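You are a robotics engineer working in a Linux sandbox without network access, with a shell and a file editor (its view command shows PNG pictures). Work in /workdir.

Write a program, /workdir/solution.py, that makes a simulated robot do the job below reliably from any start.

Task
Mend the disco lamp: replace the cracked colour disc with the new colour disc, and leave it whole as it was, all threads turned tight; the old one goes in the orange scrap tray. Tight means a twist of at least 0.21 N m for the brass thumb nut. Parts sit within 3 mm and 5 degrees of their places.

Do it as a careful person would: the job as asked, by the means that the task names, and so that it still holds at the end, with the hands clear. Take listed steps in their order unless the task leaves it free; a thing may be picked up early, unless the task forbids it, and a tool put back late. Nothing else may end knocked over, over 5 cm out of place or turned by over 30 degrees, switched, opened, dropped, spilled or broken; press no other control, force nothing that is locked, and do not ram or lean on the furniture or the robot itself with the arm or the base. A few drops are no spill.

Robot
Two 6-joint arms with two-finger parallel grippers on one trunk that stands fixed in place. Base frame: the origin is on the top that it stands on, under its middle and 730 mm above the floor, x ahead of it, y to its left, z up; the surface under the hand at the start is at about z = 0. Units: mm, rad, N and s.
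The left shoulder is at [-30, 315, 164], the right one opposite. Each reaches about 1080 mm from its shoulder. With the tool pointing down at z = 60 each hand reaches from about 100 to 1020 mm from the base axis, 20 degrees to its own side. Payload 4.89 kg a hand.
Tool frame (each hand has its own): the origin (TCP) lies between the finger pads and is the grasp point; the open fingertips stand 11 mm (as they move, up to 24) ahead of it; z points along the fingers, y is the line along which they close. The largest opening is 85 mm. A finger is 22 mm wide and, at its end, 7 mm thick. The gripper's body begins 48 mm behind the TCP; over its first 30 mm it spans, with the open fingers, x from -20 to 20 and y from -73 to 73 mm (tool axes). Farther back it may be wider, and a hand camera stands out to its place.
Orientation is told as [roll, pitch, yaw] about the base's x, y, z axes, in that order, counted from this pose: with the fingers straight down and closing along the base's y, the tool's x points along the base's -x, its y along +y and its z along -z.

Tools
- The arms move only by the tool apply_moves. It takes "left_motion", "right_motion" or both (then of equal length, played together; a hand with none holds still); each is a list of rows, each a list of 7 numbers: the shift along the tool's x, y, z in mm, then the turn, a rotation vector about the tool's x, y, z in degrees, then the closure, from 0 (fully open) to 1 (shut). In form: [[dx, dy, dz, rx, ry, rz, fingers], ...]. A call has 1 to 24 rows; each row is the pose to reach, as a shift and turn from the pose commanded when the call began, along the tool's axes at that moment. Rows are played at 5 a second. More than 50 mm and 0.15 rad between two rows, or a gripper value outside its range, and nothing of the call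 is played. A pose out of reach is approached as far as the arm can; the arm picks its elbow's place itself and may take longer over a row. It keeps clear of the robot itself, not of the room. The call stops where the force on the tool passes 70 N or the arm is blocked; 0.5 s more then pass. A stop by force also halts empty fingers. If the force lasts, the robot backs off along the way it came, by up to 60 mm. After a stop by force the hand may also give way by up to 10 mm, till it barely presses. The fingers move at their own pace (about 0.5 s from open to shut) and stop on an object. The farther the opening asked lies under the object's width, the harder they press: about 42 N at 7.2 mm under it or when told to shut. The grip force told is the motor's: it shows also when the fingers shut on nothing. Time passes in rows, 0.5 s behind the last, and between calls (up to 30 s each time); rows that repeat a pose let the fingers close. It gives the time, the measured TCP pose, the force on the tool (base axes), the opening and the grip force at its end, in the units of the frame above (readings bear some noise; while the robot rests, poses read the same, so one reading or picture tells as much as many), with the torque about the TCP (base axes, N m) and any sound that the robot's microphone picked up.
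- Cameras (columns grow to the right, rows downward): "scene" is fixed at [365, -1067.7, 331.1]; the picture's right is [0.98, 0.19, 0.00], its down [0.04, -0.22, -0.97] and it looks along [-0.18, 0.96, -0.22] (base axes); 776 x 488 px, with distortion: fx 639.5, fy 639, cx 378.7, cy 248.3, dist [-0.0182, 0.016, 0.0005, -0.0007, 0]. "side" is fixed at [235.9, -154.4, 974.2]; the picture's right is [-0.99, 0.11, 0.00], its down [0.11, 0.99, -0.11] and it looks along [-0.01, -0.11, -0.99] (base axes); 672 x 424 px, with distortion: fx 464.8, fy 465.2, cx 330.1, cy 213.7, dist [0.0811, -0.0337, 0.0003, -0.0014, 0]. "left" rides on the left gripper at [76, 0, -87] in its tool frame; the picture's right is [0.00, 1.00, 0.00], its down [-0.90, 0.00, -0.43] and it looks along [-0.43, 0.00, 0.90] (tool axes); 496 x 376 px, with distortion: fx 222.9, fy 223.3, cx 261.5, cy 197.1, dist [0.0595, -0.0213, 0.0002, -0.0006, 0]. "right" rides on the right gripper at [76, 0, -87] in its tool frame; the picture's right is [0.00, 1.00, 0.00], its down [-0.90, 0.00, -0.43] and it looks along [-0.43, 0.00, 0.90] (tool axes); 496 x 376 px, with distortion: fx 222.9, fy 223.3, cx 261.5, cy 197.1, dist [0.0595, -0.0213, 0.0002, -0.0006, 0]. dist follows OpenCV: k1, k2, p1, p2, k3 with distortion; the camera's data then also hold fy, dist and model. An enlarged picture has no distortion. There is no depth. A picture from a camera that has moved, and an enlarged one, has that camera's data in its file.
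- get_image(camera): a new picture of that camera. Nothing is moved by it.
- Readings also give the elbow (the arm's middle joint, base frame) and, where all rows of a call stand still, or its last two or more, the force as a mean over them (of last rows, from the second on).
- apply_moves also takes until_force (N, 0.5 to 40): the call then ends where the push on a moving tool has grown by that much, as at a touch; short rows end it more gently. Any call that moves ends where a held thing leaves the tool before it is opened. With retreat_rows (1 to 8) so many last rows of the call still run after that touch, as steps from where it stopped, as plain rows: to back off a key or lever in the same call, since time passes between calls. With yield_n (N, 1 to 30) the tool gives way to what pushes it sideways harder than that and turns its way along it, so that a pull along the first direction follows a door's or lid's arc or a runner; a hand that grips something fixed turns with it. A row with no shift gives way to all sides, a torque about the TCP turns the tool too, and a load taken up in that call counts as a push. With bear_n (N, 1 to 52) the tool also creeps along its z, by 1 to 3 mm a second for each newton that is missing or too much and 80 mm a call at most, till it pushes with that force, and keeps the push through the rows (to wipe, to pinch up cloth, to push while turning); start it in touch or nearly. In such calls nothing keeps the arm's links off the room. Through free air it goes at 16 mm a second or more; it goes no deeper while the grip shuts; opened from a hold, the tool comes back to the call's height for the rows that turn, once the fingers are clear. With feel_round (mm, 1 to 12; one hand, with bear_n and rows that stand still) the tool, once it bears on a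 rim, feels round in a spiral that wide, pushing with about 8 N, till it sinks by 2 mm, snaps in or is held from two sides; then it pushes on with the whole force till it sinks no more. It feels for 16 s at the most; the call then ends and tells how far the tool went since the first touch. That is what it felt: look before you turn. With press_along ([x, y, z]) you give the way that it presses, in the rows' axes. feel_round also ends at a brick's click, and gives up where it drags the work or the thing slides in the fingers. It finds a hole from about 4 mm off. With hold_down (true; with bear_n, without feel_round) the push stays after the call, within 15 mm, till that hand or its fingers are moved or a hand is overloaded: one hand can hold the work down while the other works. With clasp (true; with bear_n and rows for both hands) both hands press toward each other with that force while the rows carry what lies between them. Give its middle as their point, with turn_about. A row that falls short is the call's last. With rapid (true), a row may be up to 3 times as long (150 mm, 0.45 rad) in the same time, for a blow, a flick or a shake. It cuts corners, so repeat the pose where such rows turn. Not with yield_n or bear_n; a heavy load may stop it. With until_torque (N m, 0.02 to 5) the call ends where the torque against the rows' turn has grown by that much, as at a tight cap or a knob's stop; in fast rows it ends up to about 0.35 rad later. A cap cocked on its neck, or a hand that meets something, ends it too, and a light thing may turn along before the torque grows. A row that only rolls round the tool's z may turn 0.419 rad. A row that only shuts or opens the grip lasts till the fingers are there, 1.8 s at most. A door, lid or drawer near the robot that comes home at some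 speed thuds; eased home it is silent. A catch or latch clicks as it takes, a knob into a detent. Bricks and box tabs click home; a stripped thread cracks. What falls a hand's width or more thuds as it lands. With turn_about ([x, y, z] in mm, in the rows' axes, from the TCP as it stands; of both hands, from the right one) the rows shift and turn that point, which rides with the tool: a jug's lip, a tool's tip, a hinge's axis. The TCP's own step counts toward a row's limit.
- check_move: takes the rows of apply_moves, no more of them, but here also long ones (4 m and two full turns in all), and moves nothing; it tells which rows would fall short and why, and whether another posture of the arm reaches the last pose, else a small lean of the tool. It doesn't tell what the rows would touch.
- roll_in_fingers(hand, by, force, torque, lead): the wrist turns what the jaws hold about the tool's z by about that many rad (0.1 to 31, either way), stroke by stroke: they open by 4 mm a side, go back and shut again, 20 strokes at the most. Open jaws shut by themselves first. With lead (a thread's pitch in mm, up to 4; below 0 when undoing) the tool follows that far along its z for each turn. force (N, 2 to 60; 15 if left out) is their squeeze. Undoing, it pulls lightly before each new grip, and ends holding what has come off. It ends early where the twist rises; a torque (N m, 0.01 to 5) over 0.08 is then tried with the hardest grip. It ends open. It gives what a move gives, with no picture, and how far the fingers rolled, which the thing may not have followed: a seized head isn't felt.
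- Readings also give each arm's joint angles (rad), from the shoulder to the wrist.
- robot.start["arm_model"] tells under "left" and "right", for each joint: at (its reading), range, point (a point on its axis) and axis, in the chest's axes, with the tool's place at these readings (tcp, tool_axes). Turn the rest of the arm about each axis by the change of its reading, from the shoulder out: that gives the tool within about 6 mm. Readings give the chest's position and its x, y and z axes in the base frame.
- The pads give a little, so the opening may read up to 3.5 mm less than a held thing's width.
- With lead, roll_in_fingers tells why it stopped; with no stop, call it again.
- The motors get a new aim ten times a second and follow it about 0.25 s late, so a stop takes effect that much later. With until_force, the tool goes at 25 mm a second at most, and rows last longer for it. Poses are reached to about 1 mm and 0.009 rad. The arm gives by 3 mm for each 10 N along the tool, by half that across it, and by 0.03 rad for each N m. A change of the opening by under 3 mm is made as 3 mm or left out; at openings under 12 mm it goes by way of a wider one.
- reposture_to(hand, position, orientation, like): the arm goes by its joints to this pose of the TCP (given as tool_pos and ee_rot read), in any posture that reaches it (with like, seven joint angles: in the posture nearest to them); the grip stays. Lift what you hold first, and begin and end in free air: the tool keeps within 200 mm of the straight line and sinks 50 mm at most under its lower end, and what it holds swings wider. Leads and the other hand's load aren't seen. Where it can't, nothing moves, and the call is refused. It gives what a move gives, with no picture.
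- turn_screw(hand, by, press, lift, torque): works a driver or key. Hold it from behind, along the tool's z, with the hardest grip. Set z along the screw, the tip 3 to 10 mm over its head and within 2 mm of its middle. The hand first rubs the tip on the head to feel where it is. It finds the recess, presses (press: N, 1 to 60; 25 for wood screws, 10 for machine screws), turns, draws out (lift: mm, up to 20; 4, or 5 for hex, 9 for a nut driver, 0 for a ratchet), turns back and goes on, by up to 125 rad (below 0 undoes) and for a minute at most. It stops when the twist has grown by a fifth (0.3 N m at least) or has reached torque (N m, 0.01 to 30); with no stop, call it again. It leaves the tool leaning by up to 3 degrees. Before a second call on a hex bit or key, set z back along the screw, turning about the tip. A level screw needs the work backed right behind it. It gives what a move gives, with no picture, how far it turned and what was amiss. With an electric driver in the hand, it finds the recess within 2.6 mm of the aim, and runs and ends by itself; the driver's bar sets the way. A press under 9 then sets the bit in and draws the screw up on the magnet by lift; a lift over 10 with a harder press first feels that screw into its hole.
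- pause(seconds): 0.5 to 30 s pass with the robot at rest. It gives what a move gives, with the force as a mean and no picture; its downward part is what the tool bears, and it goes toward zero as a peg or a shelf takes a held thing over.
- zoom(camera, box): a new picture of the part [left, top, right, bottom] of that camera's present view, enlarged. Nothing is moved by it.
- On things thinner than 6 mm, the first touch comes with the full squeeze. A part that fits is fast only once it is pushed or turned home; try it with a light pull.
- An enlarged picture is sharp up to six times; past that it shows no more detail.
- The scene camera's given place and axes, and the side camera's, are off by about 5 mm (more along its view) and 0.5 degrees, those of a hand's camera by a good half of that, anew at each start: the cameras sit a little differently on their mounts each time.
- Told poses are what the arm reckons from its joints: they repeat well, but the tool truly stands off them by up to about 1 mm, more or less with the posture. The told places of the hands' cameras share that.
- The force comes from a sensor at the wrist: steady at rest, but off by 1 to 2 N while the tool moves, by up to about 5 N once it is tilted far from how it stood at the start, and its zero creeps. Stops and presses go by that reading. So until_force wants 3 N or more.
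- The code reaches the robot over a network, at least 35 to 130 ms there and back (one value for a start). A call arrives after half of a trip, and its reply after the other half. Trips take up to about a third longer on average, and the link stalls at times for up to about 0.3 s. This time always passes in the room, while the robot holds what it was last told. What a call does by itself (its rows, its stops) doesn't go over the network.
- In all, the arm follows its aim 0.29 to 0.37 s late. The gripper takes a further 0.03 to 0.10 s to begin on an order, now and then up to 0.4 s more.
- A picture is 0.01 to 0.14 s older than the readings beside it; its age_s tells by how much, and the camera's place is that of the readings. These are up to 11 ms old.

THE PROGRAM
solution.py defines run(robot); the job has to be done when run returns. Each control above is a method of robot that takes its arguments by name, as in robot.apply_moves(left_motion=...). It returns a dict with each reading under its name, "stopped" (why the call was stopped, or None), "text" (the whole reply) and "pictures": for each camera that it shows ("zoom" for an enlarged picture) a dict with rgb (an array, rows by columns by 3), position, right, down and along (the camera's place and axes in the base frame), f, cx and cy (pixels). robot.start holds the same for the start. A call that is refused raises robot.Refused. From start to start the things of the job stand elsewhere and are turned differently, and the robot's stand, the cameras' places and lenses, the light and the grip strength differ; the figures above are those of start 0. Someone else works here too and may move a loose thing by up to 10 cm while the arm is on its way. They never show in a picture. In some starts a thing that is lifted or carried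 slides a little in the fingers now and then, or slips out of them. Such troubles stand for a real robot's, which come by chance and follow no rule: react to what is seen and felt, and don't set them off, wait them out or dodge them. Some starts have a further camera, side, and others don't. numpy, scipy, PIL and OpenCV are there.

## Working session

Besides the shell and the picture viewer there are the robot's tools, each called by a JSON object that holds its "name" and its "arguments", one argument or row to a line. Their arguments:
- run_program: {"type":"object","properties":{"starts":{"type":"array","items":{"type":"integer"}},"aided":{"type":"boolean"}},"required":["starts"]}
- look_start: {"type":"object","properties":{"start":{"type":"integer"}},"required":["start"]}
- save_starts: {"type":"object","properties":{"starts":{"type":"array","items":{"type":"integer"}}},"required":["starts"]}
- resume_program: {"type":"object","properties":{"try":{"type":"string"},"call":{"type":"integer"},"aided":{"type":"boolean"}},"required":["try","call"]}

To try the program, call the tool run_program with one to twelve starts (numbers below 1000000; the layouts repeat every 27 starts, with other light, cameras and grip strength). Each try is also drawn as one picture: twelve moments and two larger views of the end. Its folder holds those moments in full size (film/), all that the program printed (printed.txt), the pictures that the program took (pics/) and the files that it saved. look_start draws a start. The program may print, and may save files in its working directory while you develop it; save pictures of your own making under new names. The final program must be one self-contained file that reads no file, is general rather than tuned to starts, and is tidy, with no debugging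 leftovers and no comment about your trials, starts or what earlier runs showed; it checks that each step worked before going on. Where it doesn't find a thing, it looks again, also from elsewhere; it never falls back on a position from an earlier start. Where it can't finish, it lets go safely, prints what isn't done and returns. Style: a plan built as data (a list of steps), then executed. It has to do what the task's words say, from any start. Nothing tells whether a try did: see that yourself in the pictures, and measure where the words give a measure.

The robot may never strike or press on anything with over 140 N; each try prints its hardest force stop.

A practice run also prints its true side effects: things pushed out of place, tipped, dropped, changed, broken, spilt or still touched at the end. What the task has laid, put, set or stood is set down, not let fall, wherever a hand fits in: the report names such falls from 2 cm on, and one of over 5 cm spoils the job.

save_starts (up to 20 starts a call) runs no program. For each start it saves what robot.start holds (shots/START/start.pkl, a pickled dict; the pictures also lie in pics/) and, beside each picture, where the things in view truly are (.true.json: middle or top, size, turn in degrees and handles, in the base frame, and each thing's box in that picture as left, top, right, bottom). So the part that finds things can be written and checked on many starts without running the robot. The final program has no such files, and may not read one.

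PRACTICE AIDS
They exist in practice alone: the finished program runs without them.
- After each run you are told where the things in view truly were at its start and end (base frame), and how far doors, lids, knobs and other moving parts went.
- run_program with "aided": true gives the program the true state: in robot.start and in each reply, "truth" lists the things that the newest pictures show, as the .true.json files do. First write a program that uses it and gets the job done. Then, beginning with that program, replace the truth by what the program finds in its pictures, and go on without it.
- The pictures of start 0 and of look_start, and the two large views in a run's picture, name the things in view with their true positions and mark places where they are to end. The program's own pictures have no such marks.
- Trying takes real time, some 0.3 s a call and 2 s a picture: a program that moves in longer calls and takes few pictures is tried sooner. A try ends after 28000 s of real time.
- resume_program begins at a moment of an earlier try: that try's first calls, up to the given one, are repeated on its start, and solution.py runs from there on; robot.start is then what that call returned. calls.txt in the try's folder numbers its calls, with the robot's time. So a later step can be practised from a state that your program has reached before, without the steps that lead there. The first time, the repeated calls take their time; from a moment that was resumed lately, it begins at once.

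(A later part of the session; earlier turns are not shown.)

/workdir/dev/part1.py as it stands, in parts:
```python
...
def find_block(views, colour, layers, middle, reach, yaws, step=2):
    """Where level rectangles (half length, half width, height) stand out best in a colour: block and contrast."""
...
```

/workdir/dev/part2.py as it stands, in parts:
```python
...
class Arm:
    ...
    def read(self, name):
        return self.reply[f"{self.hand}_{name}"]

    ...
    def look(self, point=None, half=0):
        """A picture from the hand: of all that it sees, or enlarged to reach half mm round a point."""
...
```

```bash
cd /workdir && cat build.sh && cat dev/part1.py
```

```text
#!/bin/bash
# build.sh [dev]
cd /workdir; cat dev/part1.py dev/part2.py > dev/sol.py
if [ "$1" = dev ]; then cat dev/sol.py dev/hook.py $2 > solution.py; else cp dev/sol.py solution.py; fi
python3 -c "import ast,sys; ast.parse(open('solution.py').read())" && wc -l solution.py
"""Mends the disco lamp: takes it apart down to the cracked disc, scraps that and builds it up with the new one.

Lengths are in mm and angles in degrees. The lamp's own frame has its origin on the table under the spindle,
x through the two studs and y away from the robot.
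"""
from collections import namedtuple
from dataclasses import dataclass
from functools import cached_property

import cv2
import numpy as np
from scipy.optimize import least_squares
from scipy.spatial.transform import Rotation

PLAN = [
    ("find_lamp",),
    ("calibrate",),
    ("unscrew", "right nut"),
    ("set_aside", "right nut"),
    ("unscrew", "left nut"),
    ("set_aside", "left nut"),
    ("set_aside", "guard"),
    ("set_aside", "dome"),
    ("set_aside", "cap"),
    ("scrap", "cracked disc"),
    ("fit", "new disc"),
    ("fit", "cap"),
    ("fit", "dome"),
    ("fit", "guard"),
    ("fit", "left nut"),
    ("tighten", "left nut"),
    ("fit", "right nut"),
    ("tighten", "right nut"),
    ("scrap", "cracked disc"),
    ("inspect",),
]
TRIES = 5

UP = np.array([0.0, 0.0, 1.0])
DOWN = np.diag([-1.0, 1.0, -1.0])       # the tool's axes at roll, pitch and yaw 0
ALL, NEAR = (0, 360), (-60, 60)


@dataclass(frozen=True)
class Kind:
    """A sort of part. Its heights count from its top, which is the face that the camera measures."""

    rings: tuple        # its round edges: radius, depth under the top, arc that shows (0 is the camera's side)
    bulk: tuple         # its blocks, the widest first: half length, half width, rounding, height
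    foot: float         # depth of its foot
    seat: float         # height of its top on the whole lamp
    grip: float         # height of the TCP when it is held
    opening: float      # opening that passes over it
    squeeze: float      # opening asked to hold it
    width: float        # opening read while it is held
    oval: float = 0     # share by which the grip narrows it
    proud: float = 0    # how far over its seat it rests before it is screwed down
    press: float = 0    # force (N) that snaps it home


NUT = Kind(((3.33, 0, ALL), (13.2, 0, ALL)), ((0, 0, 14, 0),),
           foot=18, seat=83, grip=14, opening=37, squeeze=18, width=27, proud=6)
GUARD = Kind(((4, 0, ALL),), ((86, 46, 0, 0), (7, 46, 0, 74)),
             foot=4, seat=65, grip=82, opening=32, squeeze=0, width=14)
DOME = Kind(((36, 0, ALL), (26.6, 0, ALL)), ((0, 0, 36, 0), (0, 0, 30, 55)),
            foot=7.2, seat=61.2, grip=25, opening=82, squeeze=50, width=56.5, oval=0.032)
CAP = Kind(((6, 0, ALL), (7.5, 1.55, ALL), (7.5, 16, NEAR)), ((0, 0, 8, 0),),
           foot=16, seat=96.8, grip=11, opening=30, squeeze=0, width=15, press=20)
DISC = Kind(((3.4, 0, ALL), (9, 0, ALL), (23.5, 14.85, ALL), (22.25, 14.8, ALL)), ((0, 0, 24, 0),),
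            foot=18, seat=80.3, grip=12, opening=30, squeeze=0, width=17.4)

STUD_RINGS = ((2, 0, ALL),)
STUD_X, STUD_TOP, SPINDLE_TOP = 68, 77, 91
HOUSING, TRAY, BOARD = (95, 55, 54), (55, 55, 31), (280, 120, 9)    # half length, half width, height
TRAY_FLOOR = 13

# Each part's kind, its x on the lamp, and where beside the lamp it is best set aside.
PARTS = {
    "right nut": (NUT, STUD_X, (195, 125)),
    "left nut": (NUT, -STUD_X, (-150, 140)),
    "guard": (GUARD, 0, (-20, 116)),
    "dome": (DOME, 0, (122, 118)),
    "cap": (CAP, 0, (250, 125)),
    "cracked disc": (DISC, 0, (-220, 130)),
    "new disc": (DISC, 0, (-160, 80)),
}

HOVER = 60          # height over a grip from which the hand looks, and at which a lifted part is free
PINCH = 18          # how far ahead of the TCP the pads hold a part
SEEN, KNOWN, CLEAR = 0.42, 0.62, 0.85   # shares of its edges that show a part: where expected, elsewhere, exactly
FULL = 85           # the largest opening
STROKE = 166        # the wrist rolls this far to either side
PITCH = 1.0
TIGHT = 0.36        # N m


class Mishap(Exception):
    """A step did not work."""


# Geometry

def unit(v):
    return np.asarray(v, float) / np.linalg.norm(v)


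def about(axis, degrees):
    return Rotation.from_euler(axis, degrees, degrees=True).as_matrix()


def swing(a, b):
    """The least rotation that takes direction a to direction b."""
    n = np.cross(a, b)
    size = np.linalg.norm(n)
    return Rotation.from_rotvec(n / max(size, 1e-12) * np.arctan2(size, a @ b)).as_matrix()


def angle(a, b):
    return np.degrees(np.arctan2(np.linalg.norm(np.cross(a, b)), a @ b))


def apart(a, b):
    """The distance seen from above."""
    return np.linalg.norm((a - b)[..., :2], axis=-1)


def heading(v):
    return np.degrees(np.arctan2(v[1], v[0]))


def facing(yaw):
    """The tool's axes when it points down at a thing with this yaw and closes along that thing's x."""
    return about("z", yaw + 90) @ DOWN


def grid(middle, axes, half, step):
    """A square of points about middle, along the first two of the axes."""
    line = np.arange(-round(half / step), round(half / step) + 1) * step
    return middle + line[None, :, None] * axes[:, 0] + line[:, None, None] * axes[:, 1]


def between(start, end, step):
    """Evenly spaced poses (position, axes) that lead from start to end."""
    turn = Rotation.from_matrix(start[1].T @ end[1]).as_rotvec()
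    count = max(1, int(np.ceil(max(np.linalg.norm(end[0] - start[0]) / step, np.linalg.norm(turn) / 0.14))))
    return [(start[0] + share * (end[0] - start[0]), start[1] @ Rotation.from_rotvec(share * turn).as_matrix())
            for share in np.arange(1, count + 1) / count]


@dataclass
class Block:
    """An upright box with rounded corners, placed by the middle of its top."""

    top: np.ndarray
    yaw: float
    half: tuple
    rounding: float = 0

    def at(self, x, y, z):
        """A point given from the table under the block's middle."""
        return self.top * [1, 1, 0] + about("z", self.yaw) @ [x, y, z]

    def outside(self, points):
        """How far the points lie outside it, seen from above; below 0 inside."""
        over = abs(((points - self.top) @ about("z", self.yaw))[..., :2]) - self.half
        return np.linalg.norm(np.maximum(over, 0), axis=-1) + np.minimum(over.max(-1), 0) - self.rounding


def headroom(points, blocks, margin):
    """The least height of the points over the blocks that they come within margin of."""
    return min((np.min(points[block.outside(points) < margin, 2] - block.top[2], initial=np.inf)
                for block in blocks), default=np.inf)


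# Seeing

Fit = namedtuple("Fit", "top axis share")


class View:
    """A picture with its camera; fix is the camera's mounting error (shift and turn)."""

    def __init__(self, picture, fix=np.zeros(6)):
        self.picture = picture
        self.focal = np.array([picture["f"], picture.get("fy", picture["f"])])
        self.middle = np.array([picture["cx"], picture["cy"]])
        self.dist = picture.get("dist", [0] * 5)
        axes = Rotation.from_matrix(np.column_stack([picture[k] for k in ("right", "down", "along")]))
        self.place = picture["position"] + axes.apply(fix[:3])
        self.axes = (axes * Rotation.from_rotvec(fix[3:])).as_matrix()

    def scale(self, point):
        """Pixels to a mm at the point."""
        return self.focal[0] / max((point - self.place) @ self.axes[:, 2], 1)

    def pixel(self, points):
        q = (points - self.place) @ self.axes
        x, y = (np.clip(q[..., i] / np.maximum(q[..., 2], 1e-3), -1.6, 1.6) for i in (0, 1))
        k1, k2, p1, p2, k3 = self.dist
        r = x * x + y * y
        grow = 1 + r * (k1 + r * (k2 + r * k3))
        bent = [x * grow + 2 * p1 * x * y + p2 * (r + 2 * x * x), y * grow + p1 * (r + 2 * y * y) + 2 * p2 * x * y]
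        return np.stack(bent, -1) * self.focal + self.middle

    def sample(self, image, points, border=cv2.BORDER_REPLICATE):
        return cv2.remap(image, self.pixel(points).astype(np.float32), None, cv2.INTER_LINEAR, borderMode=border)

    @cached_property
    def tones(self):
        """The picture on a scale that shows edges in shade as well as in light."""
        return cv2.GaussianBlur(np.log(self.picture["rgb"].astype(np.float32) + 25), (0, 0), 1.0)

    def colour(self, name):
        """How much, from 0 to 1, each pixel has a colour."""
        rgb = cv2.GaussianBlur(self.picture["rgb"].astype(np.float32) / 255, (0, 0), 0.7)
        hue, strength, light = cv2.split(cv2.cvtColor(rgb, cv2.COLOR_RGB2HSV))
        if name == "lamp":
            return np.maximum(np.clip((0.7 - light) / 0.3, 0, 1), self.colour("purple"))
        middle, spread, full = {"purple": (270, 25, 0.3), "orange": (25, 18, 0.65), "wood": (40, 35, 0.15)}[name]
        near = np.exp(-(((hue - middle + 180) % 360 - 180) / spread) ** 2)
        return near * np.clip(strength / full, 0, 1) ** 2 * np.clip(light / 0.3, 0, 1)


def find_block(views, colour, layers, middle, reach, yaws, step=2):
    """Where level rectangles (half length, half width, height) stand out best in a colour: block and contrast."""
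    rim = 12
    size = np.hypot(*layers[0][:2]) + 2 * rim
    patch, n = grid(np.zeros(3), np.eye(3), size, step), round(size / step)
    score = 0
    for length, width, height in layers:
        points = grid(middle * [1, 1, 0] + height * UP, np.eye(3), reach + n * step, step)
        flat = sum(view.sample(view.colour(colour), points, cv2.BORDER_CONSTANT) for view in views)
        maps = []
        for yaw in yaws:
            outside = Block(np.zeros(3), yaw, (length, width)).outside(patch)
            inside, around = (outside < 0) & (outside > -3 * rim), (outside >= 0) & (outside < rim)
            maps.append(cv2.filter2D(flat, -1, inside / inside.sum() - around / around.sum())[n:-n, n:-n])
        score = score + np.array(maps) / len(layers)
    k, i, j = np.unravel_index(score.argmax(), score.shape)
    return Block(points[n + i, n + j] * [1, 1, 0] + layers[0][2] * UP, yaws[k], layers[0][:2]), score.max()


def spokes(view, top, axis, arc):
    """Directions round the axis, over an arc counted from the camera's side."""
    side = unit(np.cross(axis, view.place - top))
    angles = np.radians(np.arange(arc[0] + 2.5, arc[1], 5))[:, None]
    return np.cos(angles) * np.cross(side, axis) + np.sin(angles) * side


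def ring_scores(view, rings, top, axis, reach, step, warp=np.eye(3)):
    """Places within reach of top, and how well the picture's edges follow the rings at each."""
    axes, n = swing(UP, axis), round(reach / step)
    score = np.zeros((2 * n + 1, 2 * n + 1))
    for radius, under, arc in rings:
        flat = view.sample(view.tones, grid(top - under * axis, warp @ axes, reach + radius + 2 * step, step))
        flat = cv2.GaussianBlur(flat, (0, 0), 1.0)
        gx, gy = cv2.Sobel(flat, -1, 1, 0), cv2.Sobel(flat, -1, 0, 1)
        xx, xy, yy = (gx * gx).sum(2), (gx * gy).sum(2), (gy * gy).sum(2)
        for x, y, _ in spokes(view, top, axis, arc)[::2] @ axes:
            i, j = (len(flat) // 2 - n + round(radius * d / step) for d in (y, x))
            window = np.s_[i:i + 2 * n + 1, j:j + 2 * n + 1]
            across = np.sqrt(abs(xx[window] * x * x + 2 * xy[window] * x * y + yy[window] * y * y))
            along = np.sqrt(abs(xx[window] + yy[window] - across * across))
            score += np.maximum(across - along, 0) / (across + 0.3)
    return grid(top, warp @ axes, reach, step).reshape(-1, 3), score.ravel()


def fit_rings(view, rings, top, axis, loose, warp):
    """Draw coaxial rings onto the edges next to them; if loose, their height and tilt give as well."""
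    axes, scale = swing(UP, axis), view.scale(top)
    ways = [spokes(view, top, axis, arc) for _, _, arc in rings]
    shape = np.vstack([radius * way @ warp - under * axis for (radius, under, _), way in zip(rings, ways)])
    tangents = np.cross(axis, np.vstack(ways))
    near = max(0.18, 0.8 / scale)

    def pose(x):
        tilt = Rotation.from_rotvec(axes[:, :2] @ x[3:] * 4 * loose, degrees=True)
        return top + axes @ (x[:3] * [1, 1, 3 * loose]), tilt.as_matrix()

    def outline(x, shift=0):
        place, turn = pose(x)
        return view.pixel(place + (shape + shift) @ turn.T)

    def misses(x):
        return clear * np.sum((outline(x) - edges) * normal, axis=1) / scale

    x = np.zeros(5)
    for span in (0.8, 0.6, 0.5, 0.4, 0.3):
        at = outline(x)
        normal = (outline(x, 0.1 * tangents) - at)[:, ::-1] * [1, -1]
        normal /= np.linalg.norm(normal, axis=1, keepdims=True) + 1e-9
        offsets = np.linspace(-1, 1, 41) * max(span * scale, 3)
        line = at[:, None] + offsets[:, None] * normal[:, None]
        ahead, behind = (cv2.remap(view.tones, (line + s * normal[:, None]).astype(np.float32), None, cv2.INTER_CUBIC,
                                   borderMode=cv2.BORDER_REPLICATE) for s in (1, -1))
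        slope = np.linalg.norm(ahead - behind, axis=2)
        best = slope.argmax(1)
        edges = at + offsets[best, None] * normal
        clear = (best > 0) & (best < 40) & (slope.max(1) > 0.02)
        x = least_squares(lambda x: np.r_[misses(x), x[2:] * near], x, loss="cauchy", f_scale=max(near, span / 4)).x
    place, turn = pose(x)
    met = np.split(clear & (abs(misses(x)) < near), np.cumsum([len(way) for way in ways])[:-1])
    return Fit(place, turn @ axis, 1 / np.mean([1 / max(ring.mean(), 0.01) for ring in met]))


def find_rings(view, rings, guesses, reach, warp=np.eye(3)):
    """The best fit within reach of a guess (top, axis). With a single guess, its height and tilt are kept."""
    hits = []
    for top, axis in guesses:
        places, score = ring_scores(view, rings, top, axis, reach, min(0.4, rings[0][0] / 10), warp)
        hits.append((score.max(), places[score.argmax()], axis))
    hits.sort(key=lambda hit: -hit[0])
    fits = [fit_rings(view, rings, top, axis, len(guesses) > 1, warp) for _, top, axis in hits[:4]]
    return max(fits, key=lambda fit: fit.share)


def measure(view, rings, top, axis, others, reach, warp=np.eye(3)):
    """Fit rings at the height and tilt expected, unless the picture speaks for those of another guess."""
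    kept = find_rings(view, rings, [(top, axis)], reach, warp)
    if kept.share >= CLEAR:
        return kept
    free = find_rings(view, rings, others, reach, warp)
    if kept.share >= free.share or (np.linalg.norm(free.top - kept.top) < 1.5 and angle(free.axis, kept.axis) < 2):
        return kept._replace(share=max(kept.share, free.share))
    return free
```

```bash
cd /workdir && cat dev/part2.py | head -420
```

```text
# Moving

class Arm:
    """One arm with its camera. A pose is (position, axes); aim is the pose commanded, from which rows count."""

    def __init__(self, robot, hand):
        self.robot, self.hand, self.reply = robot, hand, robot.start
        self.base = np.array(robot.start["arm_model"][hand]["point"][0])
        self.aim = self.first_pose = self.pose()
        self.first_picture = robot.start["pictures"][hand]
        self.fix = np.zeros(6)
        self.opening = FULL

    def read(self, name):
        return self.reply[f"{self.hand}_{name}"]

    def pose(self):
        return np.array(self.read("tool_pos")), about("xyz", np.degrees(self.read("ee_rot"))) @ DOWN

    def wrist(self):
        """The last joint's angle, counted like a roll about the tool's z."""
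        return np.degrees(self.read("joint angles")[-1]) * (1 if self.hand == "right" else -1)

    def twist(self):
        """The torque about the tool's z at rest, as a mean of a few readings."""
        readings = []
        for _ in range(3):
            self.reply = self.robot.pause(seconds=0.5)
            readings.append(self.read("wrist_torque")[2])
        return np.mean(readings)

    def look(self, point=None, half=0):
        """A picture from the hand: of all that it sees, or enlarged to reach half mm round a point."""
        if point is None:
            return View(self.robot.get_image(camera=self.hand)["pictures"][self.hand], self.fix)
        (position, axes), (first_position, first_axes) = self.pose(), self.first_pose
        point = first_position + first_axes @ axes.T @ (point - position)
        view = View(self.first_picture, self.fix)
        size = np.array(view.picture["rgb"].shape[1::-1]) - 1
        corner = size * min(half * view.scale(point) / size[1], 0.495)
        middle = np.clip(view.pixel(point), corner + 0.1, size - corner)
        box = np.r_[middle - corner, middle + corner].tolist()
        return View(self.robot.zoom(camera=self.hand, box=box)["pictures"]["zoom"], self.fix)

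    def rows(self, poses):
        position, axes = self.aim
        return [np.r_[axes.T @ (p - position), Rotation.from_matrix(axes.T @ a).as_rotvec(degrees=True)]
                for p, a in poses]

    def motion(self, rows):
        return {f"{self.hand}_motion": [[*map(float, row), float(1 - self.opening / FULL)] for row in rows]}

    def reaches(self, *poses):
        return "every row is in reach" in self.robot.check_move(**self.motion(self.rows(poses)))["text"]

    def play(self, rows, **limit):
        """Play rows; tell whether they ran to their end rather than to the limit given."""
        self.reply = self.robot.apply_moves(**self.motion(rows), **limit)
        (position, axes), stopped = self.aim, self.reply["stopped"]
        shift = axes @ rows[-1][:3]
        if not stopped and "out of reach" not in self.reply["text"]:
            self.aim = position + shift, axes @ Rotation.from_rotvec(rows[-1][3:], degrees=True).as_matrix()
            return True
        if stopped and "row's line" in stopped:
            self.aim = position + unit(shift) * ((self.pose()[0] - position) @ unit(shift)), axes
        else:
            self.aim = self.pose()
        if not stopped or "asked" not in stopped:
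            raise Mishap(stopped or "the place is out of reach")
        return False

    def go(self, *poses, step=48, **limit):
        path = [pose for start, end in zip((self.aim, *poses), poses) for pose in between(start, end, step)]
        return all(self.play(self.rows(path[i:i + 24]), **limit) for i in range(0, len(path), 24))

    def shift(self, by, **options):
        return self.go((self.aim[0] + by, self.aim[1]), **options)

    def settle(self):
        """In free air, draw the aim toward the pose read, so that the two cannot drift apart."""
        (position, axes), (read_position, read_axes) = self.aim, self.pose()
        turn = Rotation.from_matrix(axes.T @ read_axes).as_rotvec()
        self.aim = position + 0.35 * (read_position - position), axes @ Rotation.from_rotvec(0.35 * turn).as_matrix()

    def set_opening(self, opening):
        self.opening = min(opening, FULL)
        self.play([np.zeros(6)])

    def roll(self, degrees, opening=None, advance=0, rate=23.7, **limit):
        """Take an opening, then roll about the tool's z at rate degrees a row while advancing along it."""
        first = [] if opening in (None, self.opening) else [np.zeros(6)]
        self.opening = self.opening if opening is None else opening
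        calls = int(abs(degrees) // (22 * rate)) + 1
        count = int(abs(degrees) / calls // rate) + 1
        rows = [np.array([0, 0, advance, 0, 0, degrees]) * k / count / calls for k in range(1, count + 1)]
        return all(self.play(rows if call else first + rows, **limit) for call in range(calls))

    def roll_to(self, wrist, opening=None, **options):
        return self.roll(wrist - self.wrist(), opening, **options)

    def stand_by(self):
        """Go up and out of the way, in front of the arm's own base."""
        place = np.array([self.base[0] + 360, self.base[1] + 30 * np.sign(self.base[1]), 430])
        self.go((np.r_[self.aim[0][:2], place[2]], self.aim[1]), (place, DOWN))

    def outline(self):
        """Points on the underside of the fingers, knuckles, body and camera, in the tool's frame."""
        side = self.opening / 2
        slabs = ((-11, 11, side + 7, 24), (-15, 15, side + 24, -12), (-20, 20, side + 32, -48), (20, 100, 30, -65))
        return np.array([(x, y, z) for low, high, half, z in slabs
                         for x in np.linspace(low, high, 7) for y in np.linspace(-half, half, 15)])


# The job

@dataclass
class Part:
    name: str
    kind: Kind
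    x: float
    spot: tuple
    fitted: bool = False        # whether it is on its seat
    top: np.ndarray = None      # where it was last known to be
    axis: np.ndarray = None
    yaw: float = 0              # the guard's own; for a round part, that under which the hand left it

    def place(self, top, yaw, axis=UP):
        self.top, self.yaw, self.axis = top, yaw, axis

    def blocks(self):
        return [Block(self.top + height * UP, self.yaw, (length, width), rounding)
                for length, width, rounding, height in self.kind.bulk]


class Job:
    def __init__(self, robot):
        self.robot = robot
        self.arms = [Arm(robot, hand) for hand in ("left", "right")]
        self.parts = {name: Part(name, *data, fitted=name != "new disc") for name, data in PARTS.items()}
        self.nuts = [self.parts["right nut"], self.parts["left nut"]]
        self.arm = self.lamp = self.tray = self.board = None
        self.plan_points = self.clutter = None      # the board seen from above, and what is not bare of it
        self.held = self.hold = None                # the part in the hand; its top and axis in the tool's frame

    # Where things are

    def seat(self, part):
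        return self.lamp.at(part.x, 0, part.kind.seat)

    def place_lamp(self, middle, yaw):
        self.lamp = Block(np.r_[middle[:2], HOUSING[2]], yaw, HOUSING[:2])
        for part in self.parts.values():
            if part.fitted:
                part.place(self.seat(part) + (0 if part.top is None else part.top[2] - part.kind.seat) * UP, yaw)

    def blocks(self, but=None):
        """All that is known to stand on the board."""
        pins = ((STUD_X, STUD_TOP), (-STUD_X, STUD_TOP), (0, SPINDLE_TOP))
        blocks = [self.lamp] + [Block(self.lamp.at(x, 0, z), 0, (0, 0), 3) for x, z in pins]
        blocks += [block for part in self.parts.values() if part.top is not None and part is not self.held
                   and part is not but for block in part.blocks()]
        return blocks + [self.tray] if self.tray else blocks

    def survey(self, shift=0):
        """Look the whole board over from above: the lamp, the tray and the bare places."""
        self.travel(self.lamp.at(shift, 100, 330), facing(self.lamp.yaw))
        view = [self.arm.look()]
        lamp, contrast = find_block(view, "lamp", [HOUSING], self.lamp.top, 130, self.lamp.yaw + np.arange(-45, 46, 3))
        if contrast > 0.3 and (apart(lamp.top, self.lamp.top) > 8 or abs(lamp.yaw - self.lamp.yaw) > 4):
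            self.place_lamp(lamp.top, lamp.yaw)
        tray, contrast = find_block(view, "orange", [(*TRAY[:2], 22)], self.lamp.top, 380, np.arange(0, 90, 5), 3)
        if contrast > 0.25:
            self.tray = Block(tray.at(0, 0, TRAY[2]), tray.yaw, tray.half)
        if self.board is None:
            board, contrast = find_block(view, "wood", [BOARD], self.lamp.top, 150,
                                         self.lamp.yaw + np.arange(-30, 31, 1.5), 3)
            if contrast < 0.2:
                raise Mishap("the board is not seen")
            self.board = board
        self.plan_points = grid(self.board.top, about("z", self.lamp.yaw), 320, 2)
        flat = view[0].sample(view[0].tones, self.plan_points)
        edges = np.linalg.norm(cv2.morphologyEx(flat, cv2.MORPH_GRADIENT, np.ones((3, 3))), axis=2) > 0.3
        edges &= self.board.outside(self.plan_points) < -10
        self.clutter = cv2.dilate(edges.astype(np.float32), np.ones((7, 7)))

    def free_spot(self, part):
        """The place on the board nearest to a part's own spot that has room for it and the fingers."""
        points = self.plan_points
        taken = np.maximum(self.clutter, self.board.outside(points) > -3)
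        for block in self.blocks(but=part):
            taken = np.maximum(taken, np.clip(1 - block.outside(points) / 14, 0, 1))
        length, width, rounding, _ = part.kind.bulk[0]
        room = round(max(length + rounding, part.kind.opening / 2 + 10)) | 1, round(width + rounding + 2) | 1
        cost = 3000 * cv2.blur(taken, room) + apart(points, self.lamp.at(*part.spot, 0))
        return points.reshape(-1, 3)[cost.argmin()]

    def find_pair(self, models, along):
        """Find two round things (rings, top) that lie as far apart as the studs: their middle, yaw and the camera."""
        tops = []
        for rings, top in models:
            view = self.arm.look(top, rings[-1][0] + 14)
            fit = find_rings(view, rings, [(top, along)], 9)
            if fit.share < SEEN:
                return None
            tops.append(fit.top)
        return np.mean(tops, axis=0), tops[0] - tops[1], view.place

    def measure_lamp(self, height=150):
        """Fix the lamp's place by its studs, or by the nuts on them, looking past whatever the hand holds."""
        models = [(NUT.rings, nut.top) if nut.fitted else (STUD_RINGS, self.lamp.at(nut.x, 0, STUD_TOP))
                  for nut in self.nuts]
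        for x, y, z in ((0, 90, height), (20, 70, height + 30), (-20, 110, height + 50)):
            self.travel(self.lamp.at(x, y, z), self.pose_for(self.lamp.top)[1] if self.held else facing(self.lamp.yaw))
            pair = self.find_pair(models, UP)
            if pair and abs(np.linalg.norm(pair[1][:2]) - 2 * STUD_X) < 1:
                return self.place_lamp(pair[0], heading(pair[1]))
        raise Mishap("the studs are not seen")

    def sight(self, part, least=SEEN):
        """Look for a part where it should be, and note where it is."""
        kind = part.kind
        if kind is GUARD:
            plate, contrast = find_block([self.arm.look()], "purple", [(*kind.bulk[0][:2], part.top[2])], part.top, 12,
                                         part.yaw + np.arange(-8, 9), 1)
            if contrast < 0.3 or (part.fitted and apart(plate.top, part.top) > 6):
                return False
            if not part.fitted:
                part.place(plate.top, plate.yaw)
            return True
        view = self.arm.look(part.top - 0.3 * kind.foot * UP, kind.bulk[0][2] + 15)
        axes = [UP] + [about("yz", [tilt, turn]) @ UP for tilt, count in ((5, 6), (10, 12))
                       for turn in np.arange(count) * 360 / count]
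        others = [(part.top + rise * UP, axis) for rise in (-9, -4, 0, 4, 9) for axis in axes]
        fit = measure(view, kind.rings, part.top, part.axis, others, 11)
        if fit.share < least:
            return False
        part.place(fit.top, part.yaw, fit.axis)
        part.fitted = apart(fit.top, self.seat(part)) < 4
        return True

    def approach(self, part, least):
        """Hover over a part, looking until it is seen right under the hand."""
        for _ in range(3):
            top, axis = part.top, part.axis
            grasp = self.grasp(part)
            if grasp is None:
                return False
            self.travel(grasp[0] + HOVER * axis, grasp[1])
            if not self.sight(part, least):
                return False
            if apart(top, part.top) < 5 and angle(axis, part.axis) < 4:
                return True
        return False

    def candidates(self, part, middle, reach):
        """The likeliest places (top, yaw) of a part that is not where it was, best first."""
        kind, view = part.kind, self.arm.look(middle, reach)
        if kind is GUARD:
            plate, contrast = find_block([view], "purple", [(*kind.bulk[0][:2], BOARD[2] + kind.foot)], middle, reach,
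                                         self.lamp.yaw + np.arange(-90, 90, 3))
            return [(plate.top, plate.yaw)] if contrast > 0.25 else []
        guard = self.parts["guard"]
        found = []
        for level, on_lamp in ((BOARD[2], False), (GUARD.seat if guard.fitted else HOUSING[2], True)):
            places, score = ring_scores(view, kind.rings, np.r_[middle[:2], level + kind.foot], UP, reach, reach / 170)
            score[(self.board.outside(places) > 50) | ((self.lamp.outside(places) < 0) != on_lamp)] = 0
            for other in self.parts.values():
                if other is not part and other is not guard and other.top is not None:
                    score[other.blocks()[0].outside(places) < 0] = 0
            for _ in range(3):
                found.append((score.max(), places[score.argmax()]))
                score[apart(places, found[-1][1]) < 20] = 0
        return [(top, self.lamp.yaw) for score, top in sorted(found, key=lambda hit: -hit[0])[:3] if score > 0]

    def find(self, part):
        """End hovering over a part, open. If it is not where it was, search the board from several sides."""
        self.arm.opening = part.kind.opening
        if part.top is not None and self.approach(part, SEEN):
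            return
        last, was_fitted = part.top, part.fitted
        for shift in (0, -150, 150):
            self.survey(shift)
            near = last is not None and shift == 0
            places = self.candidates(part, *((last, 150) if near else (self.board.top, 320)))
            if near and (was_fitted or apart(last, self.seat(part)) < 30):
                places.insert(0, (self.seat(part) + (not was_fitted) * part.kind.proud * UP, self.lamp.yaw))
            for top, yaw in places:
                part.place(top, yaw)
                part.fitted = apart(top, self.seat(part)) < 4
                if self.approach(part, SEEN if part.fitted else KNOWN):
                    return
            part.top, part.axis, part.fitted = last, UP, was_fitted
        raise Mishap(f"the {part.name} is not found")

    # Carrying

    def holding(self):
        return abs(self.arm.read("width") - self.held.kind.width) < 3.5

    def move(self, *poses, **options):
        done = self.arm.go(*poses, **options)
        if self.held and not self.holding():
            raise Mishap(f"the {self.held.name} has left the fingers")
        return done

    def travel(self, position, axes):
        """Go to a pose by a level way that takes the hand and its load over everything."""
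        outline = self.arm.outline()
        if self.held:
            (top, axis), (length, width, rounding, _) = self.hold, self.held.kind.bulk[0]
            spread = grid(np.zeros(3), np.diag([width + rounding, length + rounding, 0]), 1, 0.2).reshape(-1, 3)
            outline = np.vstack([outline, top - self.held.kind.foot * axis + spread @ swing(-UP, axis).T])
        start, end = (self.arm.aim[0] * [1, 1, 0], self.arm.aim[1]), (position * [1, 1, 0], axes)
        points = np.vstack([p + outline @ a.T for p, a in [start, *between(start, end, 10)]])
        room = min(headroom(points, self.blocks(), 12), points[:, 2].min() - TRAY[2])
        height = max(self.arm.aim[0][2], position[2], 12 - room)
        up, over = ((p + height * UP, a) for p, a in (start, end))
        self.move(up, up, over, over, (position, axes))
        self.arm.settle()

    def grasp(self, part):
        """The pose for taking a part: clear of its neighbours, in reach, and leaning as little as may be."""
        blocks = [block for block in self.blocks(but=part) if block.outside(part.top) > 0]
        for lean in (0, 10, 20, 28, -15):
            for turn in (0,) if part.kind is GUARD else (0, 30, -30, 60, -60, 90, -90):
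                axes = swing(UP, part.axis) @ facing(part.yaw + turn) @ about("y", lean)
                rise = part.kind.grip - PINCH + 9 * np.sin(np.radians(abs(lean)))
                position = part.top + rise * part.axis - PINCH * axes[:, 2]
                if (headroom(position + self.arm.outline() @ axes.T, blocks, 3) > 2
                        and self.arm.reaches((position + HOVER * part.axis, axes), (position - 8 * UP, axes))):
                    return position, axes
        return None

    def reach_for(self, part, wrist=None):
        """Find a part and bring the open fingers down round it, if asked with the wrist rolled to an angle."""
        self.find(part)
        grasp = self.grasp(part)
        if grasp is None:
            raise Mishap(f"there is no room to take the {part.name}")
        self.move((grasp[0] + HOVER * part.axis, grasp[1]))
        if wrist is not None:
            self.arm.roll_to(wrist)
        if not self.move((grasp[0], self.arm.aim[1]), step=5, until_force=6):
            raise Mishap(f"the fingers met something on the way to the {part.name}")

    def close_on(self, part):
        self.arm.set_opening(part.kind.squeeze)
        if abs(self.arm.read("width") - part.kind.width) > 3:
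            raise Mishap(f"the fingers missed the {part.name}")

    def lift(self, part):
        """Draw the gripped part straight up until it is free."""
        position, axes = self.arm.pose()
        self.held, self.hold = part, (axes.T @ (part.top - position), axes.T @ part.axis)
        fitted, part.fitted = part.fitted, False
        if not self.move((self.arm.aim[0] + HOVER * UP, self.arm.aim[1]), step=5, until_force=18):
            self.move((position, axes), step=5, until_force=5)
            self.held, part.fitted = None, fitted
            raise Mishap(f"the {part.name} is stuck")

    def take(self, part):
        if self.held is part:
            return
        self.reach_for(part)
        if part.kind is NUT and part.fitted:
            return self.unscrew(part)
        self.close_on(part)
        self.lift(part)

    def check_hold(self):
        """See how the part sits in the fingers now; tell whether it could be seen."""
        kind, (position, axes) = self.held.kind, self.arm.pose()
        top, axis = position + axes @ self.hold[0], axes @ self.hold[1]
        if kind is GUARD:
            pair = self.find_pair([(kind.rings, top + side * STUD_X * axes[:, 1]) for side in (1, -1)], axis)
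            if not pair:
                return False
            middle, span, camera = pair
            top = camera + (middle - camera) * 2 * STUD_X / np.linalg.norm(span)
        else:
            view = self.arm.look(top - 0.3 * kind.foot * axis, kind.bulk[0][2] + 14)
            others = [(top + rise * axis, Rotation.from_rotvec(tilt * axes[:, 1], degrees=True).apply(axis))
                      for rise in (-8, -4, 0, 4) for tilt in range(-16, 17, 4)]
            warp = np.eye(3) - kind.oval * np.outer(axes[:, 1], axes[:, 1])
            top, axis, share = measure(view, kind.rings, top, axis, others, 9, warp)
            if share < SEEN:
                return False
        self.hold = axes.T @ (top - position), axes.T @ axis
        return True

    def pose_for(self, top):
        """The pose that holds the carried part level, with its top at a point."""
        axes = facing(self.lamp.yaw)
        axes = swing(axes @ self.hold[1], UP) @ axes
        return top - axes @ self.hold[0], axes

    def bring(self, top):
        """Hold the carried part level at a point; tell whether it was seen in the fingers there."""
        self.travel(*self.pose_for(top))
        seen = self.check_hold()
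        self.move(self.pose_for(top))
        return seen

    def lower(self, top, *forces):
        """Lower the carried part till it bears; tell whether it got down to the point for its top."""
        position, axes = self.pose_for(top)
        for force in forces:
            if self.move((position - 11 * UP, axes), step=3, until_force=force):
                raise Mishap(f"nothing bears the {self.held.name}")
            if self.arm.pose()[0][2] < position[2] + 4.5:
                return True
        return False

    def release(self, top):
        """Let the part go where it bears, rise, and see that it stands."""
        part, self.held = self.held, None
        part.place(top, self.lamp.yaw)
        part.fitted = apart(top, self.seat(part)) < 4
```

```bash
cd /workdir && cat dev/part2.py | tail -n +421; cat dev/hook.py
```

```text
        self.arm.set_opening(self.arm.read("width") + 4)
        self.arm.set_opening(part.kind.opening)
        self.arm.shift(HOVER * UP, step=20)
        if not self.sight(part):
            raise Mishap(f"the {part.name} is not where it was left")

    def put_down(self, foot):
        top = foot + self.held.kind.foot * UP
        self.bring(top + 35 * UP)
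        if not self.lower(top, 3, 5):
            self.clutter[apart(self.plan_points, foot) < 30] = 1
            raise Mishap("something lies in the way")
        self.release(top)

    def press(self, force):
        """Push down in small steps up to a force, and ease off."""
        start, rest = self.arm.aim, self.arm.read("contact_force")[2]
        for _ in range(14):
            self.arm.shift(-1.5 * UP)
            if self.arm.read("contact_force")[2] - rest > force:
                return self.move(start)
        raise Mishap(f"the {self.held.name} does not bear")

    def turn_tight(self):
        """Turn a nut that has come down in small steps with the hardest grip; tell whether it got tight."""
        self.arm.roll_to(min(self.arm.wrist(), STROKE - 80), NUT.opening)
        rest = self.arm.twist()
        self.arm.set_opening(NUT.squeeze - 3)
        for _ in range(20):
            self.arm.roll(4)
            if abs(self.arm.read("wrist_torque")[2] - rest) > TIGHT - 0.04 and abs(self.arm.twist() - rest) > TIGHT:
                return True
        return False

    # The steps of the plan

    def find_lamp(self):
        """Find the lamp by its guard, give it to the nearer arm and send the other one away."""
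        plate = (*GUARD.bulk[0][:2], GUARD.seat)
        pictures = [p for name, p in self.robot.start["pictures"].items() if name not in ("left", "right")]
        if self.arm:
            for arm in self.arms:
                arm.stand_by()
            pictures = [self.robot.get_image(camera=name)["pictures"][name] for name in self.robot.start["pictures"]]
        self.arm = self.arm or self.arms[0]
        guard, contrast = find_block([View(p) for p in pictures], "purple", [plate, (7, 46, 135)],
                                     np.array([450, 0, 0]), 600, np.arange(-180, 0, 10), 5)
        if contrast < 0.2:
            raise Mishap("the lamp is not seen")
        self.arm, other = sorted(self.arms, key=lambda arm: apart(arm.base, guard.top))
        other.stand_by()
        self.place_lamp(guard.top, -90)
        self.arm.shift(max(380 - self.arm.aim[0][2], 0) * UP)
        for _ in range(2):
            self.travel(self.lamp.at(0, 20, 330), facing(self.lamp.yaw))
            guard, contrast = find_block([self.arm.look()], "purple", [plate], self.lamp.top, 200, np.arange(-180, 0, 3))
            if contrast < 0.3:
                raise Mishap("the lamp is not seen from above")
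            self.place_lamp(guard.top, guard.yaw)

    def calibrate(self):
        """Work out how the camera sits on the hand from three views of the nuts."""
        sightings = []
        for height, turn in ((250, 0), (180, 80), (180, -80)):
            self.travel(self.lamp.at(0, 0, height), facing(self.lamp.yaw + turn))
            for index, nut in enumerate(self.nuts):
                view = self.arm.look(nut.top, 32)
                fit = find_rings(view, NUT.rings, [(nut.top + rise * UP, UP) for rise in (-3, 3)], 16)
                if fit.share < SEEN:
                    raise Mishap(f"the {nut.name} is not seen")
                sightings.append((index, view.picture, view.pixel(fit.top), view.scale(fit.top)))

        def misses(x):
            tops = np.c_[x[6:].reshape(2, 2), [NUT.seat] * 2]
            seen = [(View(picture, x[:6]).pixel(tops[index]) - pixel) / scale
                    for index, picture, pixel, scale in sightings]
            return np.r_[np.ravel(seen), x[:3] * 0.03, x[3:6] * 20, apart(*tops) - 2 * STUD_X]

        result = least_squares(misses, np.r_[self.arm.fix, self.nuts[0].top[:2], self.nuts[1].top[:2]])
        if abs(result.fun).max() > 1:
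            raise Mishap("the views of the nuts disagree")
        self.arm.fix, ends = result.x[:6], result.x[6:].reshape(2, 2)
        self.place_lamp(ends.mean(0), heading(ends[0] - ends[1]))
        self.survey()

    def unscrew(self, nut):
        """Undo a nut stroke by stroke until a light pull draws it off, and end holding it."""
        arm, loose_top = self.arm, NUT.seat + NUT.proud
        self.reach_for(nut, STROKE)
        self.close_on(nut)
        arm.roll(-16, rate=2)
        for stroke in range(16):
            climb = np.clip(loose_top + NUT.grip - arm.aim[0][2], 0, PITCH * 2 * STROKE / 360)
            arm.roll_to(-STROKE, NUT.width - 5, advance=-climb)
            start = arm.aim
            if stroke * 2 * STROKE / 360 > NUT.proud / PITCH:
                self.close_on(nut)
                if arm.shift(5 * UP, step=1, until_force=4):
                    break
                arm.go(start)
            arm.roll_to(STROKE, NUT.opening - 2)
        else:
            raise Mishap(f"the {nut.name} does not come off")
        nut.top = np.r_[nut.top[:2], (loose_top if nut.fitted else nut.top[2]) + 5]
        self.lift(nut)
        arm.roll_to(0)

    def set_aside(self, part):
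        if not self.held:
            self.survey()
        self.take(part)
        self.put_down(self.free_spot(part))

    def scrap(self, part):
        """Lay a part in the tray, unless it lies there, and see that it does."""
        for shift in (0, 150, -150):
            self.survey(shift)
            if self.tray:
                break
        else:
            raise Mishap("the tray is not seen")
        if self.tray.outside(part.top) > -20:
            self.take(part)
            self.put_down(self.tray.at(0, 0, TRAY_FLOOR))
            self.survey()
        self.find(part)
        if self.tray.outside(part.top) > -20:
            raise Mishap(f"the {part.name} is not in the tray")

    def fit(self, part):
        """Put a part on its seat, and see that it sits there."""
        kind = part.kind
        self.take(part)
        for _ in range(3):
            self.measure_lamp(max(150, kind.seat + kind.grip + HOVER))
            top = self.seat(part) + kind.proud * UP
            if not self.bring(top + HOVER * UP):
                raise Mishap(f"the {part.name} is not seen in the fingers")
            if self.lower(top, 4, 8):
                break
            self.move(self.pose_for(top + HOVER * UP), step=10)
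        else:
            raise Mishap(f"the {part.name} does not go on")
        if kind.press:
            self.press(kind.press)
        self.release(top)
        if np.linalg.norm(part.top - top) > 2.2 or angle(part.axis, UP) > 3:
            raise Mishap(f"the {part.name} does not sit right")

    def tighten(self, nut):
        """Screw a nut down stroke by stroke, slowly near its seat, and turn it tight."""
        arm = self.arm
        if not nut.fitted:
            self.fit(nut)
        self.reach_for(nut, -STROKE)
        if not nut.fitted:
            raise Mishap(f"the {nut.name} is off its stud")
        for _ in range(14):
            left = arm.aim[0][2] - NUT.grip - NUT.seat
            fast = left > 1.8 * PITCH
            if not arm.roll_to(STROKE, NUT.width - 5, advance=np.clip(left, 0, PITCH * 2 * STROKE / 360),
                               rate=23.7 if fast else 8, until_torque=0.15 if fast else 0.07) and self.turn_tight():
                break
            arm.roll_to(-STROKE, NUT.opening - 2)
        else:
            raise Mishap(f"the {nut.name} does not get tight")
        arm.set_opening(NUT.opening)
        arm.shift(HOVER * UP, step=20)
        arm.roll_to(0)
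        nut.place(self.seat(nut), self.lamp.yaw)
        if not self.approach(nut, SEEN) or np.linalg.norm(nut.top - self.seat(nut)) > 2.2:
            self.fit(nut)
            raise Mishap(f"the {nut.name} got tight before it was down")

    def inspect(self):
        """See that the lamp stands with both nuts on, and take the hand clear."""
        self.measure_lamp()
        self.survey()

    # Mishaps

    def let_go(self):
        """Empty the hand, setting down what it still holds, and rise."""
        if self.held and self.holding():
            self.put_down(self.free_spot(self.held))
            return
        if self.held:
            position, axes = self.arm.pose()
            self.held.place(np.r_[(position + axes @ self.hold[0])[:2], BOARD[2] + self.held.kind.foot], self.lamp.yaw)
            self.held = None
        self.arm.set_opening(max(self.arm.opening, self.arm.read("width") + 10))
        self.arm.shift(np.clip(250 - self.arm.aim[0][2], 0, HOVER) * UP, step=20)
        self.arm.roll_to(0)

    def perform(self, action, *names):
        """Do one step of the plan; after a mishap, let go, look again and start the step anew."""
        for attempt in range(TRIES):
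            try:
                if attempt and self.board:
                    self.let_go()
                    self.survey()
                getattr(self, action)(*(self.parts[name] for name in names))
                return True
            except (Mishap, self.robot.Refused) as mishap:
                print(f"{action} {' '.join(names)}: {mishap}")
        return False


def run(robot):
    job = Job(robot)
    for index, step in enumerate(PLAN):
        if not job.perform(*step):
            if job.board:
                job.perform("let_go")
            print("Not done:", "; ".join(" ".join(step).replace("_", " ") for step in PLAN[index:]))
            return
    print("The lamp is mended.")


# ---- development hook ----
import pickle as _pk, time as _tm, traceback as _tb
np.set_printoptions(precision=2, suppress=True, linewidth=200)
_LOG = []; _S = dict(n=0, job=None, t=0, truth=None)
class _Proxy:
    def __init__(s, r): s.__dict__.update(_r=r, start=r.start, Refused=r.Refused)
    def __getattr__(s, k):
        def f(**kw):
            _S['n'] += 1
            r = getattr(s._r, k)(**kw); j = _S['job']
            if r.get('truth'): _S['truth'] = r['truth']
            who = '/'.join([x.name for x in _tb.extract_stack()[:-1] if hasattr(Job, x.name) and x.name not in ('perform', 'move')][-3:])
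            if k == 'apply_moves':
                h = 'left' if 'left_motion' in kw else 'right'; _S['t'] = r['t']
                ex = [l[:70] for l in r['text'].split('\n') if l.startswith(('stopped', 'heard')) or 'out of reach' in l]
                print(_S['n'], f"{r['t']:.0f}s", who, np.array(r[h + '_tool_pos']), np.degrees(r[h + '_ee_rot']).round(0), 'F', np.array(r[h + '_contact_force']), 'T', r[h + '_wrist_torque'][2], 'w', r[h + '_width'], *ex)
            elif k in ('zoom', 'get_image'):
                a = j.arm if j else None
                _LOG.append(dict(tag=who, n=_S['n'], pic=list(r['pictures'].values())[0], truth=r.get('truth'), p=a and a.pose()[0], R=a and a.pose()[1], fix=a and a.fix.copy()))
            elif k == 'check_move' and 'every row' not in r['text']: print(_S['n'], 'check', r['text'][:150])
            return r
        return f
def _true(p):
    ts = [t for t in _S['truth'] or [] if 'centre' in t and not any(w in t['name'] for w in ('board', 'leaflet', 'housing'))]
    if not ts: return ''
    t = min(ts, key=lambda t: np.linalg.norm(np.r_[t['centre'][:2], t['foot_top_z'][1]] - p))
    return f"[true {t['name']} {t['centre'][:2]} z{t['foot_top_z']} tilt {t['tilt']}]"
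_fr = find_rings
def find_rings(view, rings, guesses, *a, **k):
    f = _fr(view, rings, guesses, *a, **k)
    print('    ', _S['n'], f'rings{rings[0][0]}x{len(guesses)}', f.top, 'd', f.top - guesses[len(guesses) // 2][0], 'ax', np.degrees(f.axis[:2]).round(1), f'q{f.share:.2f}', _true(f.top) if len(guesses) == 1 else '')
    return f
_fb = find_block
def find_block(views, colour, *a, **k):
    b, c = _fb(views, colour, *a, **k); print('    ', _S['n'], 'block', colour, b.top, round(float(b.yaw), 1), f'c{c:.2f}'); return b, c
_pf = Job.perform
def _perform(s, *step):
    _S['job'] = s; print('==', *step, 'call', _S['n'], 'fix', s.arm and s.arm.fix * [1, 1, 1, 57, 57, 57], 'lamp', s.lamp and (s.lamp.top[:2], round(float(s.lamp.yaw), 2)))
    return _pf(s, *step)
Job.perform = _perform
_run = run
def run(robot):
    try: _run(_Proxy(robot))
    finally: _pk.dump(_LOG, open('log.pkl', 'wb'))
```

```bash
cd /workdir && python3 - <<'E'
s=open('dev/part2.py').read()
s=s.replace('''            guard, contrast = find_block([self.arm.look()], "purple", [plate], self.lamp.top, 200, np.arange(-180, 0, 3))
''','''            view = self.arm.look()
            guard, contrast = find_block([view], "purple", [plate], self.lamp.top, 200, np.arange(-180, 0, 3))
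''')
open('dev/part2.py','w').write(s)
E
./build.sh dev; ls runs
```

```text
1009 solution.py
002_start0
004_start0
005_start0
005_start4
006_start0
007_start0
008_start0
009_start13
009_start2
009_start3
009_start7
009_start8
009_start9
010_start8
011_start1
011_start12
011_start14
011_start7
012_start1
013_start7
```

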